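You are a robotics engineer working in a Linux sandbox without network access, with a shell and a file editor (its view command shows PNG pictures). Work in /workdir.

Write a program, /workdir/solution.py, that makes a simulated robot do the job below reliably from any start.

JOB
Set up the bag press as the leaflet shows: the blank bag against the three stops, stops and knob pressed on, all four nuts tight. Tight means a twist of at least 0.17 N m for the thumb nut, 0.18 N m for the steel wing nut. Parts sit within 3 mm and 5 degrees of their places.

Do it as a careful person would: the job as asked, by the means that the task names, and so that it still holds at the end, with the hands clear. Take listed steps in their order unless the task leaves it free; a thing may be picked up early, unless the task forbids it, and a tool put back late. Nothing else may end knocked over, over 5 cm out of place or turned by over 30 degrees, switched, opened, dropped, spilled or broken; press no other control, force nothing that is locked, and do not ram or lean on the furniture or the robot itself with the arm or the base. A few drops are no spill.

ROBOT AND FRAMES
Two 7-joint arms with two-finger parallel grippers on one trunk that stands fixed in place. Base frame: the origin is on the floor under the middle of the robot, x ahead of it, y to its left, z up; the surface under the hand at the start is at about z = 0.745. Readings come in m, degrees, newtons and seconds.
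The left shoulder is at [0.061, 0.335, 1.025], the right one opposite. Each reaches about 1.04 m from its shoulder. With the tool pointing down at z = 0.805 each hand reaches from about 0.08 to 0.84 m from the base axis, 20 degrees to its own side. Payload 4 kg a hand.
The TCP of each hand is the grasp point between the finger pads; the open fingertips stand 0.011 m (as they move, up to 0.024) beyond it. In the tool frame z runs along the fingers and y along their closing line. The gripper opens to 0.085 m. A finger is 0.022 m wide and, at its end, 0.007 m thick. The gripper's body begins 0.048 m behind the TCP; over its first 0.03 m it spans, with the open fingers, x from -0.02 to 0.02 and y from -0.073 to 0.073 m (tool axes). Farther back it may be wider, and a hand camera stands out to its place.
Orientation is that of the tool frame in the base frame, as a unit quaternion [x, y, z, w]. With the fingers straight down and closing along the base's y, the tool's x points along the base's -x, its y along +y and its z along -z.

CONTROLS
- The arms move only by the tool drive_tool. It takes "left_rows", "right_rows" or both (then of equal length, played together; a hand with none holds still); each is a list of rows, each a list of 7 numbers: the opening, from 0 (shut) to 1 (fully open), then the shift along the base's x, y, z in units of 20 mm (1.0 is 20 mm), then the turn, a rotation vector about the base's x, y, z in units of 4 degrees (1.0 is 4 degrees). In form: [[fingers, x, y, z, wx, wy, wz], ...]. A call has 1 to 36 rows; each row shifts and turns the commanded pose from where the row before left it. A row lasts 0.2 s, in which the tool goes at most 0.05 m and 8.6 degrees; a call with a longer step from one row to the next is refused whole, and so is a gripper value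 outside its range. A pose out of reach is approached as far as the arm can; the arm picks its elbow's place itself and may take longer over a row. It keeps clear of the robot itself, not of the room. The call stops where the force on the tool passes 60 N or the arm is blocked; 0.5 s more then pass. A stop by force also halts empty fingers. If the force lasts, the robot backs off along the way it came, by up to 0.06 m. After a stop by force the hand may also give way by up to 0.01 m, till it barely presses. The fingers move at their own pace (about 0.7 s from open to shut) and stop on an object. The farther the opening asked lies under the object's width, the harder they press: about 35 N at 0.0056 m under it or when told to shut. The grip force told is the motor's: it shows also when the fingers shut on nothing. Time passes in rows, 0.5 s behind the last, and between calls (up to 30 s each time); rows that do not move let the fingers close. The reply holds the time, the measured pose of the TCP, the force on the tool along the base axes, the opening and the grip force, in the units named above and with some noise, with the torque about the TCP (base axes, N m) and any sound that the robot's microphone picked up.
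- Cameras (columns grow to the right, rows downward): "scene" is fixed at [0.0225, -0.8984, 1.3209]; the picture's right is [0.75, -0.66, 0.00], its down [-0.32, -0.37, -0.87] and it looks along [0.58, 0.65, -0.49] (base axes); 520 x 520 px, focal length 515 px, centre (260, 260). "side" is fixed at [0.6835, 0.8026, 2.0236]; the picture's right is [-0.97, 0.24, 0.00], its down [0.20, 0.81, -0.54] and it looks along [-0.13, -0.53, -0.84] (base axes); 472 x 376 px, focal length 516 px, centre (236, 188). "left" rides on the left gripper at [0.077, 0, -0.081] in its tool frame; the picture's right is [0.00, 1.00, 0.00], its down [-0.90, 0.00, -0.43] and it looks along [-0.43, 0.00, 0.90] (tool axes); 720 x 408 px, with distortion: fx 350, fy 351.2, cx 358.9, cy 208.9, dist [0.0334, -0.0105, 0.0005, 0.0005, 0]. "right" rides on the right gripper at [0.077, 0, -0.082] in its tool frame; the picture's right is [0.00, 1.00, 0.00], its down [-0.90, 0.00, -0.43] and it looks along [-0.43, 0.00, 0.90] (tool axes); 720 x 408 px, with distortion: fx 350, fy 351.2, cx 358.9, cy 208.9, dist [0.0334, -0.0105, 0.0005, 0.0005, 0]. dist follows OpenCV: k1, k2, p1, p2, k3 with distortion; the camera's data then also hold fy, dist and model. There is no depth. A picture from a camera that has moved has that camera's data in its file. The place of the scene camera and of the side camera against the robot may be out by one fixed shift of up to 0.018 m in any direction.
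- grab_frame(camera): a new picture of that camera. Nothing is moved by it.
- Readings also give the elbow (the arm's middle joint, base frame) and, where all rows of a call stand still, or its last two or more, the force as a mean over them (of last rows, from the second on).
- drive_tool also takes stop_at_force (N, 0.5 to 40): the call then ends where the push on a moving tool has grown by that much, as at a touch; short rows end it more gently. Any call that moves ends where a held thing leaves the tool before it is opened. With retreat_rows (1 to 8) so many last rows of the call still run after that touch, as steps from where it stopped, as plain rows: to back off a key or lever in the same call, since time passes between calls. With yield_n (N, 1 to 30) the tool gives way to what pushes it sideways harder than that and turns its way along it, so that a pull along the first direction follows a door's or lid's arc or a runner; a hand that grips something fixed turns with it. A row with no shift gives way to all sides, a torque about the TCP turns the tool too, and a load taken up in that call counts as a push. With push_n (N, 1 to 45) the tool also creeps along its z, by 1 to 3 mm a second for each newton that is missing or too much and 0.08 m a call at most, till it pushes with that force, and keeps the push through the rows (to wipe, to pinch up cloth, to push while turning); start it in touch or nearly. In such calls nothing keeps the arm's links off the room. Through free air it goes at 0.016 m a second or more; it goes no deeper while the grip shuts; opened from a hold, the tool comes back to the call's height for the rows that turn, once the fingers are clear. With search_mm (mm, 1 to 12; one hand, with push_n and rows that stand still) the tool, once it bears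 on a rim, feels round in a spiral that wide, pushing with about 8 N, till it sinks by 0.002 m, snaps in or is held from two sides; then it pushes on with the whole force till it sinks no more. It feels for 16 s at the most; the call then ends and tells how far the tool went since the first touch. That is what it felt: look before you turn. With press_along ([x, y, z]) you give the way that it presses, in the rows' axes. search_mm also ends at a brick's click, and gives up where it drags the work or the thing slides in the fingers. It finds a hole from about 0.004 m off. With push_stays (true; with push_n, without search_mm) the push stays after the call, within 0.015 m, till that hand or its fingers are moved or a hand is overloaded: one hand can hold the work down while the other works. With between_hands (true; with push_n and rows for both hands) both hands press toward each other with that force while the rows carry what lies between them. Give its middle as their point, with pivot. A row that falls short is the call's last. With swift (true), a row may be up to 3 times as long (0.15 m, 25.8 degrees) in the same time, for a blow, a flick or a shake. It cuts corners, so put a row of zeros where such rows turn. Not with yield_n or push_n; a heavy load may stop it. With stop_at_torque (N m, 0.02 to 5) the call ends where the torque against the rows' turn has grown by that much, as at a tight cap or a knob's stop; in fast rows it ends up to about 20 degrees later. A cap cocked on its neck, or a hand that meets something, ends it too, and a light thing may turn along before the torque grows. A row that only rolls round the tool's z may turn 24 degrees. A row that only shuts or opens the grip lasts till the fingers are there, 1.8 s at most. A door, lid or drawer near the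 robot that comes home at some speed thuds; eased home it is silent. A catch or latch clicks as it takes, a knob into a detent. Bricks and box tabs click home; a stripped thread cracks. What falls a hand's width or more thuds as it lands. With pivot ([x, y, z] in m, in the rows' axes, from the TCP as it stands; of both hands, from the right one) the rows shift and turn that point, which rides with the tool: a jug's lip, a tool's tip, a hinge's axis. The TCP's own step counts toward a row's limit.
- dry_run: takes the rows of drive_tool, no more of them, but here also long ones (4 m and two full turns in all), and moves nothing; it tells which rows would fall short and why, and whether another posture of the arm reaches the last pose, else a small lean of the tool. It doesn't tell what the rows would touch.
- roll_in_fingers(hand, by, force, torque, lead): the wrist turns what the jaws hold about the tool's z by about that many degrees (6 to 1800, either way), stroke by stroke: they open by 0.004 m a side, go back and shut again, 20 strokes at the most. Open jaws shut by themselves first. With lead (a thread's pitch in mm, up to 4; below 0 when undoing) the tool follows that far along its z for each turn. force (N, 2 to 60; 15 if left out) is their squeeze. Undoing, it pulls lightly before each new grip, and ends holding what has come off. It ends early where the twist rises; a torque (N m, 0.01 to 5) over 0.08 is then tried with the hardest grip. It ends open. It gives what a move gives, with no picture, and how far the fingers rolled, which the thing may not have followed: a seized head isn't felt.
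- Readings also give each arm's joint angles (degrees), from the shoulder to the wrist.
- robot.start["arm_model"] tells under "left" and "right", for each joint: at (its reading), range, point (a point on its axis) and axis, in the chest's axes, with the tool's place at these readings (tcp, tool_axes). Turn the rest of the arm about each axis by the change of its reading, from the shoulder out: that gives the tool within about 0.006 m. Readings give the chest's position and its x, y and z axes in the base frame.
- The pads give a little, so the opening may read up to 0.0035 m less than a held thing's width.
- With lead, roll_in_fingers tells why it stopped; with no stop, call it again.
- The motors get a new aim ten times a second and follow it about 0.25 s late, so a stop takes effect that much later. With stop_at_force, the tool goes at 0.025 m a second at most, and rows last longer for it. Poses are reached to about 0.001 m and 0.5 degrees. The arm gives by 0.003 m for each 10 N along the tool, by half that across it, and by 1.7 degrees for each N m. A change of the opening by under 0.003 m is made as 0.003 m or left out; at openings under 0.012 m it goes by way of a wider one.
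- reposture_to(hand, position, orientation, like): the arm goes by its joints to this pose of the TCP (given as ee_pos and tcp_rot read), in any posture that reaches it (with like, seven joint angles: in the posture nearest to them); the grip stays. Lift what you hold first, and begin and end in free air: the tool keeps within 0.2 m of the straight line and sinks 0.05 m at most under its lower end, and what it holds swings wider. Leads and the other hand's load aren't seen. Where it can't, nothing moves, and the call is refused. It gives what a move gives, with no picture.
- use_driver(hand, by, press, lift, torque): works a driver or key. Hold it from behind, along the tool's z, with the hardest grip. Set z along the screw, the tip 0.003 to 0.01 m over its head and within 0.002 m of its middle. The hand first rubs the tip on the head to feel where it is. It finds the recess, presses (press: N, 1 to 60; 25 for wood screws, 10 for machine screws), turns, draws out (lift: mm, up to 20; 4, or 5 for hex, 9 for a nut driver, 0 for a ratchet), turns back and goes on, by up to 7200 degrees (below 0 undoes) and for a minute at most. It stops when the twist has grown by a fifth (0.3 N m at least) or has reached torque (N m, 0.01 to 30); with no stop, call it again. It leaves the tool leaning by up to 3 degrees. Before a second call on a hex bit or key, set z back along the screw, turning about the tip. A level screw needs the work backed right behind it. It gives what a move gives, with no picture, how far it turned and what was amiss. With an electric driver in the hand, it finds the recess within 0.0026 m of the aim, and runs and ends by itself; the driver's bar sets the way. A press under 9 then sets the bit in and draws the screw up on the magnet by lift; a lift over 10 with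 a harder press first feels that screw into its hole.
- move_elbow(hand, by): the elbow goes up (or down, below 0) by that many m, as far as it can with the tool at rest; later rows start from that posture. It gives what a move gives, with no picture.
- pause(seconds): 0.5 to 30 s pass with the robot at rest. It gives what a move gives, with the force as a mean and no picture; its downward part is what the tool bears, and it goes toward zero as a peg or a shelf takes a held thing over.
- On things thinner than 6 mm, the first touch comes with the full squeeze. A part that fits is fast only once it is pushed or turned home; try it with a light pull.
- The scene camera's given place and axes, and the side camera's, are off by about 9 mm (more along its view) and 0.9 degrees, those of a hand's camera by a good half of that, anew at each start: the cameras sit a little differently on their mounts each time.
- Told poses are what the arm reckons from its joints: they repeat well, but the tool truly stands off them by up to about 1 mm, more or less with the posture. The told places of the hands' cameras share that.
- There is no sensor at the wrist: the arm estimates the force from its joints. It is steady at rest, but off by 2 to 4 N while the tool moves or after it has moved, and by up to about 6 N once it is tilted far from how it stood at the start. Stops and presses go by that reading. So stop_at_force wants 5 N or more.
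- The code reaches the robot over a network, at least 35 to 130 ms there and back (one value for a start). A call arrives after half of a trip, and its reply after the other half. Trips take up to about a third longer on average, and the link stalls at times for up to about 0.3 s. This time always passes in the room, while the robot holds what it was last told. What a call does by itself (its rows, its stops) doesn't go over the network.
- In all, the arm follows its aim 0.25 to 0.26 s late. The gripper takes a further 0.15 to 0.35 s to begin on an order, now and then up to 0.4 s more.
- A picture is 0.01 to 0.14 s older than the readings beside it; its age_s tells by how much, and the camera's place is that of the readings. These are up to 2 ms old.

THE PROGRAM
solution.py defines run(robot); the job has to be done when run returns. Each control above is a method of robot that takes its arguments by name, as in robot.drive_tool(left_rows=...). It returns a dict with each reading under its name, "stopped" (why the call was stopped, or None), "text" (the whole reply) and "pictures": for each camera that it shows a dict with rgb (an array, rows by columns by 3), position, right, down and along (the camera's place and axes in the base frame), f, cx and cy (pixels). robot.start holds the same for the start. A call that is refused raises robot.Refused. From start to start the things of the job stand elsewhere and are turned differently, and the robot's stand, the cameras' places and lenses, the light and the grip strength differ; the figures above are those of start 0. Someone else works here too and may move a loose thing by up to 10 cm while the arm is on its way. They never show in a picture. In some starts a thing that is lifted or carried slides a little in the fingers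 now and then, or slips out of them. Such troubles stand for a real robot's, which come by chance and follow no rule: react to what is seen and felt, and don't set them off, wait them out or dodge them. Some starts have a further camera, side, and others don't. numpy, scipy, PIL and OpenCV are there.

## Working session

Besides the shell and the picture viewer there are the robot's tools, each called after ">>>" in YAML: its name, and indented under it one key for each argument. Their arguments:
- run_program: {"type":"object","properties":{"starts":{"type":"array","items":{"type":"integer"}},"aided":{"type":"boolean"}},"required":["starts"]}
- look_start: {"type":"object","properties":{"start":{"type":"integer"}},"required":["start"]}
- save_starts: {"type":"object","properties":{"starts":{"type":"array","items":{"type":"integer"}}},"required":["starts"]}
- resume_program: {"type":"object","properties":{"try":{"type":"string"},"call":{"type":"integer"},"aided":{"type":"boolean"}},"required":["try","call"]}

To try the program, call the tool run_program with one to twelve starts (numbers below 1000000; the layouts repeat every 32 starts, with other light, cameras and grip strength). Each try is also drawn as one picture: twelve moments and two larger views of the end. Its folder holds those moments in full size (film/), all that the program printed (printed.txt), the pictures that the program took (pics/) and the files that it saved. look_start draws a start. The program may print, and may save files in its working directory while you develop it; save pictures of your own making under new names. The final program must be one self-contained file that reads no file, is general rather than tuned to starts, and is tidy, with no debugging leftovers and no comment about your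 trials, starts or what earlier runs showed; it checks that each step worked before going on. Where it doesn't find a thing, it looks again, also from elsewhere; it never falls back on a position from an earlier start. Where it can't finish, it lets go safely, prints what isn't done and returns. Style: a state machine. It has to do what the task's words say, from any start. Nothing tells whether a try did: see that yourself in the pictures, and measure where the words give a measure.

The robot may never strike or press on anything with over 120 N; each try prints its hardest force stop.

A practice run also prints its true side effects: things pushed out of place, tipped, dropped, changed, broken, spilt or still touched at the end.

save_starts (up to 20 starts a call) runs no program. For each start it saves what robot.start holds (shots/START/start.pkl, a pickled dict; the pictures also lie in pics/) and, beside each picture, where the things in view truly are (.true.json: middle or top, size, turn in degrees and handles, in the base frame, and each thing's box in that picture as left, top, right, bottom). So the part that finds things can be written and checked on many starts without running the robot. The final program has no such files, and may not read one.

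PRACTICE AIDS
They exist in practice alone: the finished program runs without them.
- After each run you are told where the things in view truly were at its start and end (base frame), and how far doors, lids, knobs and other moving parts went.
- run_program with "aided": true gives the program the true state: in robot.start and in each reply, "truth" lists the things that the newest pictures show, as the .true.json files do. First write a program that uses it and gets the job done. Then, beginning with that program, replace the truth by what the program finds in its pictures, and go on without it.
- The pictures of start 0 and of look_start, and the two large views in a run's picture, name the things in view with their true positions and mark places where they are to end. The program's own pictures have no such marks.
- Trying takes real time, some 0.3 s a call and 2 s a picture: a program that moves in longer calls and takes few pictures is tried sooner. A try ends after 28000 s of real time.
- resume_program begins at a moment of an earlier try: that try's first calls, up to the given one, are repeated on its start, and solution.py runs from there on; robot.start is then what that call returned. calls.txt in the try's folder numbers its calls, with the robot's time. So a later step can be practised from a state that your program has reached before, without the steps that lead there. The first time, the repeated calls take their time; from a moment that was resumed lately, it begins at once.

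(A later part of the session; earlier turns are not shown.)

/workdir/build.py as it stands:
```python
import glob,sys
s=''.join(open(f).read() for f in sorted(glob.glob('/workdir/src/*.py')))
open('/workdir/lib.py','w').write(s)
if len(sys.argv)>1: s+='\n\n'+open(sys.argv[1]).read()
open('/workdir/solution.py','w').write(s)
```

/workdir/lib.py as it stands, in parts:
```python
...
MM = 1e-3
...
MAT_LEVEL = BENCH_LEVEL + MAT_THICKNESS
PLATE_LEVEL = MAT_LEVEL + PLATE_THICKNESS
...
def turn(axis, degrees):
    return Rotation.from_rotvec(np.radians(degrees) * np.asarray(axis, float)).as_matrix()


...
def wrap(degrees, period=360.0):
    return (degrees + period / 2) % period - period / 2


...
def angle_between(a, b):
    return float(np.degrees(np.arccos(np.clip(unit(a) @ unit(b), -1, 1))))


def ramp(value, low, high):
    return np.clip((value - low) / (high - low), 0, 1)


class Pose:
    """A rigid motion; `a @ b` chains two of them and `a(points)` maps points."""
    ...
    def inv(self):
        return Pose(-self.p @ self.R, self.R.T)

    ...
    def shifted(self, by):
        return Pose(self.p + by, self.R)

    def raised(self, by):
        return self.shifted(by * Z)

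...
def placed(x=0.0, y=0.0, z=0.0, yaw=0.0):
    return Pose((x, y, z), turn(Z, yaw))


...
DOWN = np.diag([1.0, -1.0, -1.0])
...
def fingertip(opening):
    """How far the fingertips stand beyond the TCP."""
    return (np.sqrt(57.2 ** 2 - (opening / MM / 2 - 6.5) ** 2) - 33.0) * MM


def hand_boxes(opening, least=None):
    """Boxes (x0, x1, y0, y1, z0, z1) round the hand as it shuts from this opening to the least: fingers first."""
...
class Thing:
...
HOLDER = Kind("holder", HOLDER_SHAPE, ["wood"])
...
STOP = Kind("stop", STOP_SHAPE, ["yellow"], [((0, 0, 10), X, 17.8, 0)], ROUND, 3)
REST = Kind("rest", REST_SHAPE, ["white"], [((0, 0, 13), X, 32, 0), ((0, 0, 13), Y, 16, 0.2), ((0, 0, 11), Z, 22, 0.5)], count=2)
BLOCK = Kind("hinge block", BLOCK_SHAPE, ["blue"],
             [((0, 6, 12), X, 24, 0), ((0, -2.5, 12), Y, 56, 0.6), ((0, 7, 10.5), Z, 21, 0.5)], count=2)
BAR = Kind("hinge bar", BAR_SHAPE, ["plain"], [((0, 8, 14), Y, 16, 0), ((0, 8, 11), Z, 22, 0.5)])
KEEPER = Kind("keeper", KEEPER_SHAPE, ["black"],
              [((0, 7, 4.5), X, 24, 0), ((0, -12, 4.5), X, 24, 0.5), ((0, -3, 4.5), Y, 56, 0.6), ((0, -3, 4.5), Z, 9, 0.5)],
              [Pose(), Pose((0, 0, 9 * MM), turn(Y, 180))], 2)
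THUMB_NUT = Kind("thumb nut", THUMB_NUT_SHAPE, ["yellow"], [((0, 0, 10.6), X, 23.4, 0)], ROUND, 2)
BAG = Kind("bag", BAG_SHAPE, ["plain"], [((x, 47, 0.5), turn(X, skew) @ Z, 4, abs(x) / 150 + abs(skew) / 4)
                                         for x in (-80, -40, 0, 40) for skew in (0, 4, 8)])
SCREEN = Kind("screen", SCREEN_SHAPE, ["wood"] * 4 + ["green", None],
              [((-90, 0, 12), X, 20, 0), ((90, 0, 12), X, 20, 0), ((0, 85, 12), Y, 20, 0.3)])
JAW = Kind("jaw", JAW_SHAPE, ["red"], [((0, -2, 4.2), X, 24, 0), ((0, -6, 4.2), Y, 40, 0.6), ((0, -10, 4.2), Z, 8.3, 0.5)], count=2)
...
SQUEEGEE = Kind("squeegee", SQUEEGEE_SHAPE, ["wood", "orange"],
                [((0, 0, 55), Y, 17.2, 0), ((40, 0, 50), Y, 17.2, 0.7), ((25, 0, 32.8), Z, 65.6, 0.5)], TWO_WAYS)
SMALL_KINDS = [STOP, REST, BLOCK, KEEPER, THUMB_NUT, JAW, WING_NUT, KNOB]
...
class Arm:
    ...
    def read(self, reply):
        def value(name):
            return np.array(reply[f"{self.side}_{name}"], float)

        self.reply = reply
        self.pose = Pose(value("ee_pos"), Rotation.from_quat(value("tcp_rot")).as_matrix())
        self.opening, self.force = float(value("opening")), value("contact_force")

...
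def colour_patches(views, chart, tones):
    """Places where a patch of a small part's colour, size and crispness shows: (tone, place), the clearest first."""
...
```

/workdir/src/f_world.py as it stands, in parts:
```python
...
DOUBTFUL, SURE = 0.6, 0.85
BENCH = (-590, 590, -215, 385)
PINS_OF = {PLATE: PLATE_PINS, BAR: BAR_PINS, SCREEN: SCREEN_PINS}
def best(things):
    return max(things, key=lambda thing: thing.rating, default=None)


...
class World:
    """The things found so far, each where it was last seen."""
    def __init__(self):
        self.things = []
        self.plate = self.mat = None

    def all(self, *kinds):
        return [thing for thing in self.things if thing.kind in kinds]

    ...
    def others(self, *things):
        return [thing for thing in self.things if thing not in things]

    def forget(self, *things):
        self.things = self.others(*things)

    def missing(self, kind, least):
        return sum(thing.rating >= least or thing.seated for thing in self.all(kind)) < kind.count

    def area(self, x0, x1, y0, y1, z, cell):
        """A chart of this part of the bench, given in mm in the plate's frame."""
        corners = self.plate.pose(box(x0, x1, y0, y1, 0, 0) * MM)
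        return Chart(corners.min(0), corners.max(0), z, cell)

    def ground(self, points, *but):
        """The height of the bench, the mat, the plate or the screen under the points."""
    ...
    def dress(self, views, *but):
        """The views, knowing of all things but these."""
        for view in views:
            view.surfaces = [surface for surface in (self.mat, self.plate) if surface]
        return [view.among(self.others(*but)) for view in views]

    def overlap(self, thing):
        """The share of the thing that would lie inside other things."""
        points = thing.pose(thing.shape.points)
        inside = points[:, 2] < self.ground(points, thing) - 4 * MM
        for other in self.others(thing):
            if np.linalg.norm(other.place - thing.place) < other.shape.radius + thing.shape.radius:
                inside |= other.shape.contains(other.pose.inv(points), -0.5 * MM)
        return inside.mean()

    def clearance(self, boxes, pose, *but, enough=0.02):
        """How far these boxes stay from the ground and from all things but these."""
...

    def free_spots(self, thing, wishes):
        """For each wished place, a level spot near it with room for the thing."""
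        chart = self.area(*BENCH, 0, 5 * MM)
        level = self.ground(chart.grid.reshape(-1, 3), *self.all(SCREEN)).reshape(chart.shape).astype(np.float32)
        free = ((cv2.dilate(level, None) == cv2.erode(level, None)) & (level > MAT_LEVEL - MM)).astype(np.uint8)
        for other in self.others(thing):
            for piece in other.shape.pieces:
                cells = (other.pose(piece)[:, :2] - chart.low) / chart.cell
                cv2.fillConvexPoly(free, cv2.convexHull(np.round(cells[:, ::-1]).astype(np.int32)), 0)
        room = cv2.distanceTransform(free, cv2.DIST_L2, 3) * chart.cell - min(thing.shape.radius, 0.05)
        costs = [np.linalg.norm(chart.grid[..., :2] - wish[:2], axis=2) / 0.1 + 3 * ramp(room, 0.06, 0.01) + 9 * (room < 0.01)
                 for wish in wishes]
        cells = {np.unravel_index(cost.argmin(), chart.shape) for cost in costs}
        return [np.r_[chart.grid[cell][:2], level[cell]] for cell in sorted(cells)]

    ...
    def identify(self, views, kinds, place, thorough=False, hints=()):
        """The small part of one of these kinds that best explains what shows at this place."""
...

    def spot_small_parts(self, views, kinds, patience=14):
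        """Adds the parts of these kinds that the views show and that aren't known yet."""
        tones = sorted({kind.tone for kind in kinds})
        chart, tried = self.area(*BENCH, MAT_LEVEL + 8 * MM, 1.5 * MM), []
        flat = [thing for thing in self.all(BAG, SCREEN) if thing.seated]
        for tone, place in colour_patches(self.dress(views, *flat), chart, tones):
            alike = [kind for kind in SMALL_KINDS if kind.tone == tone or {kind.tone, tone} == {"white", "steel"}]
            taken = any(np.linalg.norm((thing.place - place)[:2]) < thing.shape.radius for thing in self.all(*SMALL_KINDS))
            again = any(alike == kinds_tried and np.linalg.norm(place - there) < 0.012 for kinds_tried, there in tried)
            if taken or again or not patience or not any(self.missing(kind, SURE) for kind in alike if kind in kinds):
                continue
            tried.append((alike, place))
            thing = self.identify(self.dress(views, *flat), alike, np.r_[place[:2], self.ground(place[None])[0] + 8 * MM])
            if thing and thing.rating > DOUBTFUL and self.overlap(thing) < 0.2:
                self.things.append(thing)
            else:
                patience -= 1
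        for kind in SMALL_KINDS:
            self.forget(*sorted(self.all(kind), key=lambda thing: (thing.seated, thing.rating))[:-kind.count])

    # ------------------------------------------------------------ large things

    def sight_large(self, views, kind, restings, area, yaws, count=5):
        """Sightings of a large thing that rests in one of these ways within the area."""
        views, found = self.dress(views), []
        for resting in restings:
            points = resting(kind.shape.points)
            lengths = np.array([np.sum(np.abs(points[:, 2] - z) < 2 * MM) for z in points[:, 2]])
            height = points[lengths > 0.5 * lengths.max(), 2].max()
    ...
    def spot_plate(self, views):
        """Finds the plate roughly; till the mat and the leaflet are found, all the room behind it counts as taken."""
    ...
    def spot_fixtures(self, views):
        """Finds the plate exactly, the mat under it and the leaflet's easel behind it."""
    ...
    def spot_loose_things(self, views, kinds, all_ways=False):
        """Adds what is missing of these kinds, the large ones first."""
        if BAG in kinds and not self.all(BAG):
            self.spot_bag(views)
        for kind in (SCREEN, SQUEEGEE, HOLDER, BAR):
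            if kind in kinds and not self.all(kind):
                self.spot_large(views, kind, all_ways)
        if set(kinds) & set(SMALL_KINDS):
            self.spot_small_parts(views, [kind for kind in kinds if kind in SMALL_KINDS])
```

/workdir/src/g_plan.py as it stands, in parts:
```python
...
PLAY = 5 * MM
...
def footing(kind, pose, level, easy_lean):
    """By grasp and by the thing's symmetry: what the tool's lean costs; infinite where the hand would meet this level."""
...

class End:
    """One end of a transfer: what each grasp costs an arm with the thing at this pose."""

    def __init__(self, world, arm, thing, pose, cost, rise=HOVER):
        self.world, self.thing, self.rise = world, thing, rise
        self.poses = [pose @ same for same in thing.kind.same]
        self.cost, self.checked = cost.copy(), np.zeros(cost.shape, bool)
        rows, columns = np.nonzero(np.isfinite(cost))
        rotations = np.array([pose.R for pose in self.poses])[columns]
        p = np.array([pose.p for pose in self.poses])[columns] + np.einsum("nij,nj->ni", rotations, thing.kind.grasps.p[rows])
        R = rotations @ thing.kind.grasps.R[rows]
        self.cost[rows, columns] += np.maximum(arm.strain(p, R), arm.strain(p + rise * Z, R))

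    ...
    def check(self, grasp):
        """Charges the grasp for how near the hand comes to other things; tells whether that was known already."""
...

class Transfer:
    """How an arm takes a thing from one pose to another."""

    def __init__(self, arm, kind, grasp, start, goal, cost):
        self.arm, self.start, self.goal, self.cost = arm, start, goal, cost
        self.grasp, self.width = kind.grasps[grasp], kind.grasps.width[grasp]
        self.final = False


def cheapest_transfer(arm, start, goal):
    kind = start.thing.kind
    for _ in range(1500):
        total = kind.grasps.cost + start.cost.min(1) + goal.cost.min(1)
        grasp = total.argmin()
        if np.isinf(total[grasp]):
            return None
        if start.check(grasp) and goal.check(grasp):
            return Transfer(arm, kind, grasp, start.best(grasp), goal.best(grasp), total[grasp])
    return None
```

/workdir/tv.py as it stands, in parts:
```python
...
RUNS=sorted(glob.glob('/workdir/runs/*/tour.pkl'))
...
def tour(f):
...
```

```bash
cd /workdir && python3 - <<'EOF'
s=open('src/f_world.py').read()
old=s[s.index('    def spot_small_parts'):s.index('    # ------------------------------------------------------------ large things')]
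new='''    def spot_small_parts(self, views, kinds, anywhere=False, patience=12):
        """Adds the missing parts of these kinds that the views clearly show; unclear patches become hunches."""
        flat = self.all(BAG, SCREEN) if anywhere else []
        chart, tried = self.area(*BENCH, MAT_LEVEL + 8 * MM, 1.5 * MM), []
        for tone, place in colour_patches(self.dress(views, *flat), chart, sorted({kind.tone for kind in kinds})):
            alike = [kind for kind in SMALL_KINDS if kind.tone == tone or {kind.tone, tone} == {"white", "steel"}]
            taken = any(np.linalg.norm((thing.place - place)[:2]) < thing.shape.radius for thing in self.all(*SMALL_KINDS))
            again = any(alike == kinds_tried and np.linalg.norm(place - there) < 0.012 for kinds_tried, there in tried)
            printed = not anywhere and any((np.abs(screen.pose.inv(place)[:2]) < 0.1).all() for screen in self.all(SCREEN))
            if taken or again or printed or not patience or not any(self.missing(kind) for kind in alike if kind in kinds):
                continue
            tried.append((alike, place))
            place = np.r_[place[:2], self.ground(place[None])[0] + 8 * MM]
            thing = self.identify(self.dress(views, *flat), alike, place)
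            if not (thing and self.admit(thing, SURE)):
                self.hunches.append((thing.rating - 0.05 * len(self.hunches) if thing else 0.0, alike, place))
                patience -= 1

    def admit(self, thing, least):
        """Adds a sighting that is good enough; if there are then too many of its kind, the worst one goes."""
        if thing.rating < least or self.overlap(thing) > 0.2:
            return False
        self.things.append(thing)
        self.forget(*sorted(self.all(thing.kind), key=lambda other: (other.seated, other.rating))[:-thing.kind.count])
        return True

'''
s=s.replace(old,new)
s=s.replace('''    def missing(self, kind, least):
        return sum(thing.rating >= least or thing.seated for thing in self.all(kind)) < kind.count
''','''    def missing(self, kind):
        return len(self.all(kind)) < kind.count
''')
s=s.replace('''        self.things = []
        self.plate = self.mat = None
''','''        self.things, self.hunches = [], []
        self.plate = self.mat = None
''')
s=s.replace('BENCH = (-590, 590, -215, 385)','BENCH = (-570, 570, -215, 380)')
s=s.replace("self.spot_small_parts(views, [kind for kind in kinds if kind in SMALL_KINDS])","self.spot_small_parts(views, [kind for kind in kinds if kind in SMALL_KINDS], all_ways)")
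open('src/f_world.py','w').write(s)

s=open('src/g_plan.py').read()
old=s[s.index('class Transfer'):]
new='''class Transfer:
    """How an arm takes a thing from one pose to another."""

    def __init__(self, start, goal, grasp, cost):
        grasps = start.thing.kind.grasps
        self.arm, self.start, self.goal, self.cost = start.arm, start.best(grasp), goal.best(grasp), cost
        self.grasp, self.width = grasps[grasp], grasps.width[grasp]
        self.final = True


def grasp_costs(start, goal):
    return start.thing.kind.grasps.cost + start.cost.min(1) + goal.cost.min(1)


def cheapest_transfer(start, goal, limit=np.inf):
    """The cheapest transfer between two ends of one arm, or None if there is none under the limit."""
    while True:
        total = grasp_costs(start, goal)
        grasp = total.argmin()
        if total[grasp] >= limit:
            return None
        if start.check(grasp) and goal.check(grasp):
            return Transfer(start, goal, grasp, total[grasp])


def turns_of(kind, resting, step):
    """The resting in all its distinct turns about the upright."""
    period = 360 // sum(angle_between(same.R @ resting.R[2], resting.R[2]) < 1 for same in kind.same)
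    return [placed(yaw=yaw) @ resting for yaw in range(0, period, step)]


def detours(kind, footings, goal_footing, toll):
    """For each resting, about what it costs to reach the goal from it by setting the thing down at least once more."""
    def between(a, b):
        return (kind.grasps.cost + a.min(1) + b.min(1)).min()

    hops = np.array([[between(a, b) for b in footings] for a in footings]) + toll + 1
    onward = np.array([between(a, goal_footing) for a in footings])
    for _ in range(2):
        onward = np.minimum(onward, (hops + onward).min(1))
    return (hops + onward).min(1)


def plan_transfer(world, arms, thing, goal, entry, toll):
    """The next transfer on the thing's cheapest way to the goal; every setting down on the way costs the toll."""
    kind = thing.kind
    lowest = thing.pose(thing.shape.corners)[:, 2].min()
    start_footing, goal_footing = footing(kind, thing.pose, lowest, 30), footing(kind, goal, PLATE_LEVEL, 15)
    starts = [End(world, arm, thing, thing.pose, start_footing + bias) for arm, bias in arms.items()]
    goals = [End(world, arm, thing, goal, goal_footing, entry + 0.02) for arm in arms]
    chosen, least = None, 30.0
    for start, end in zip(starts, goals):
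        transfer = cheapest_transfer(start, end, least)
        if transfer:
            chosen, least = transfer, transfer.cost
    if least < toll + 1 or kind is BAG:
        return chosen

    footings = [footing(kind, resting, 0, 30) + 1.5 * ramp(footing_of(kind, resting), 0.3, 0.05) for resting in kind.restings]
    rest_costs, options = detours(kind, footings, goal_footing, toll), []
    wishes = [thing.place, (0.5, 0)] + [arm.shoulder * 0.75 + 0.45 * X for arm in arms]
    for spot, (resting, stand, detour) in itertools.product(world.free_spots(thing, wishes), zip(kind.restings, footings, rest_costs)):
        if np.isfinite(start_footing.min(1) + stand.min(1)).any():
            for way in turns_of(kind, resting, 30):
                stages = [End(world, arm, thing, way.shifted(spot), stand) for arm in arms]
                onward = min(detour, *(grasp_costs(stage, end).min() for stage, end in zip(stages, goals)))
                options += [(grasp_costs(start, stage).min() + toll + onward, onward, start, stage, stages, detour)
                            for start, stage in zip(starts, stages)]
    for bound, onward, start, stage, stages, detour in sorted(options, key=lambda option: option[0])[:150]:
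        if bound >= least - 0.2:
            break
        if world.has_room(thing, stage.poses[0]):
            transfer = cheapest_transfer(start, stage, least - toll - onward)
            if transfer:
                limit = min(detour, least - toll - transfer.cost)
                nexts = [cheapest_transfer(a, b, limit) for a, b in zip(stages, goals)]
                total = transfer.cost + toll + min([detour] + [onward.cost for onward in nexts if onward])
                if total < least:
                    chosen, least, transfer.final = transfer, total, False
    return chosen


def plan_putting_aside(world, arm, thing):
    """A pose in which the arm can set down the thing as it now holds it, or None."""
    options = []
    hand = hand_boxes(arm.opening + 2 * PLAY, arm.opening)
    for spot, resting, same, yaw in itertools.product(world.free_spots(thing, [thing.place, arm.shoulder * 0.75 + 0.45 * X]),
                                                      thing.kind.restings, thing.kind.same, range(0, 360, 30)):
        pose = placed(*spot, yaw) @ resting @ same
        tool = pose @ thing.in_hand.inv
        lean = angle_between(tool.R[:, 2], -Z)
        if lean < 70:
            options.append((lean / 20 + np.linalg.norm(spot - thing.place) / 0.2 + arm.strain(tool.p, tool.R), pose))
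    for cost, pose in sorted(options, key=lambda option: option[0]):
        if np.isfinite(cost) and world.has_room(thing, pose) and world.clearance(hand, pose @ thing.in_hand.inv, thing) > 0.3 * MM:
            return pose
    return None


# ---------------------------------------------------------------- planning presses and strokes

def fingertip_stance(world, arms, point, *but, reach=np.zeros(3)):
    """An arm and a pose at which its shut fingertips bear on the point from above and can go on by `reach`, or None."""
    options = []
    for (arm, bias), yaw, lean in itertools.product(arms.items(), range(0, 360, 15), (0, 12, -12, 22, -22, 32, -32, 42, -42)):
        R = turn(Z, yaw) @ turn(Y, lean) @ DOWN
        corner = np.array([6.35 * MM * np.sign(-R[2, 0]) * (lean != 0), 0, fingertip(0) - 4.65 * MM])
        p = point + 4.65 * MM * Z - R @ corner
        strain = arm.strain(np.array([p, p + reach, p + 0.03 * Z]), np.array([R] * 3)).max()
        options.append((bias + strain + (lean / 22) ** 2 + abs(wrap(yaw - arm.yaw)) / 360, arm, Pose(p, R)))
    for cost, arm, pose in sorted(options, key=lambda option: option[0]):
        if np.isfinite(cost) and all(world.clearance(hand_boxes(0), pose.shifted(shift + 4 * MM * Z), *but) > 3 * MM
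                                     for shift in (0 * reach, reach)):
            return arm, pose
    return None
'''
s=s.replace(old,new)
s=s.replace('''        self.world, self.thing, self.rise = world, thing, rise
''','''        self.world, self.arm, self.thing = world, arm, thing
''')
s=s.replace('''class End:''','''def footing_of(kind, resting):
    """How steadily the thing stands like this: the width of its foot against its height."""
    corners = resting(kind.shape.corners)
    foot = corners[corners[:, 2] < 0.3 * MM, :2]
    return min(np.ptp(foot @ turn(Z, yaw)[:2, 0]) for yaw in range(0, 180, 10)) / corners[:, 2].max()


class End:''')
s=s.replace('footing_of','steadiness')
open('src/g_plan.py','w').write(s)

s=open('src/f_world.py').read()
s=s.replace('''    def free_spots(self''','''    def has_room(self, thing, pose):
        """Whether the thing could stand here, on one level and clear of all else."""
        return (np.ptp(self.ground(pose(thing.shape.corners), thing)) < MM
                and self.clearance(thing.shape.boxes, pose.raised(0.02), thing) > 6 * MM
                and self.overlap(Thing(thing.kind, pose), thing) == 0)

    def free_spots(self''')
s=s.replace('def overlap(self, thing):','def overlap(self, thing, *but):').replace('self.ground(points, thing) - 4','self.ground(points, thing, *but) - 4').replace('for other in self.others(thing):\n            if np.linalg','for other in self.others(thing, *but):\n            if np.linalg')
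open('src/f_world.py','w').write(s)
EOF
python3 build.py; cat > tmp/w1.py <<'EOF'
from tv import *
import time,sys
for run in RUNS:
    if len(sys.argv)>1 and not any('start'+a+'/' in run for a in sys.argv[1:]): continue
    n,V,T,P=tour(run); A=V['left']+V['right']; t=time.time()
    w=World(); w.spot_plate(V['left'][:2]+V['right'][:2]); ok=w.spot_fixtures(A)
    w.spot_loose_things(A,[BAG,SCREEN,BAR,SQUEEGEE,HOLDER]+SMALL_KINDS)
    pickle.dump([(x.kind.name,x.pose.p,x.pose.R,x.rating) for x in [w.plate,w.mat]+w.things],open(f'tmp/world_{n}.pkl','wb'))
    NAMES={'screen rest':REST,'hinge block':BLOCK,'hinge keeper':KEEPER,'clamp jaw':JAW,'register stop':STOP,'thumb nut':THUMB_NUT,'flat paper bag':BAG,'small printing screen':SCREEN,'hinge bar':BAR,'small squeegee':SQUEEGEE}
    out=[]
    for q in T:
        k=NAMES.get(q['name'])
        if not k: continue
        m=min(w.all(k),key=lambda x:np.linalg.norm(x.place-q['centre']),default=None)
        if m is None: out.append('NO '+k.name); continue
        e=np.linalg.norm(m.place-q['centre'])*1e3; dy=wrap(m.pose.yaw-q['yaw'],360/len(k.same)) if len(k.same)<3 else 0
        if e>4.5 or abs(dy)>4 or m.rating<.75: out.append(f'{k.name} e{e:.0f} dy{dy:.0f} r{m.rating:.2f} t{m.pose.tilt:.0f}/{q["tilt"]}')
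    print(n,round(time.time()-t),ok,len(w.all(*SMALL_KINDS)),len(w.all(HOLDER)),out,[(round(float(r),2),k[0].tone,np.round(P.inv(p)[:2]*1e3).astype(int).tolist()) for r,k,p in sorted(w.hunches,key=lambda h:-h[0])[:3]],flush=True)
EOF
(./py tmp/w1.py 64 68 74 79 > tmp/o1.txt 2>&1 &) ; ./py tmp/w1.py 85 87 94 95; cat tmp/o1.txt
```

```text
85 40 True 16 1 ['NO bag'] [(0.44, 'white', [462, 372])]
87 40 True 16 1 ['bag e10 dy-0 r0.61 t90/93'] []
94 42 True 16 1 ['NO bag'] []
95 43 True 6 1 ['NO rest', 'NO rest', 'hinge block e120 dy24 r1.14 t0/0', 'bag e13 dy-0 r0.66 t94/93', 'NO jaw', 'NO jaw', 'NO squeegee', 'stop e45 dy0 r1.02 t2/0', 'stop e126 dy0 r1.02 t2/0'] [(0.65, 'blue', [333, 61]), (0.58, 'white', [462, 370]), (0.43, 'yellow', [484, -49])]
64 45 True 15 1 ['rest e244 dy124 r1.20 t0/0', 'NO bag'] [(0.52, 'white', [225, 11]), (0.46, 'white', [461, 368]), (0.24, 'white', [-264, -211])]
68 48 True 15 1 ['rest e458 dy-98 r1.16 t0/0', 'bag e7 dy-1 r0.70 t93/93', 'squeegee e2 dy0 r0.71 t1/0'] [(0.68, 'white', [127, -189]), (0.65, 'white', [-149, -205]), (0.54, 'white', [463, 372])]
74 42 True 16 1 ['NO bag'] [(0.2, 'white', [170, 94])]
```

```bash
cd /workdir && wc -l src/*.py
```

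```text
  398 src/a_geom.py
  110 src/b_shapes.py
  126 src/b_things.py
  135 src/c_arm.py
  120 src/d_calib.py
  166 src/e_find.py
  277 src/f_world.py
  226 src/g_plan.py
 1558 total
```

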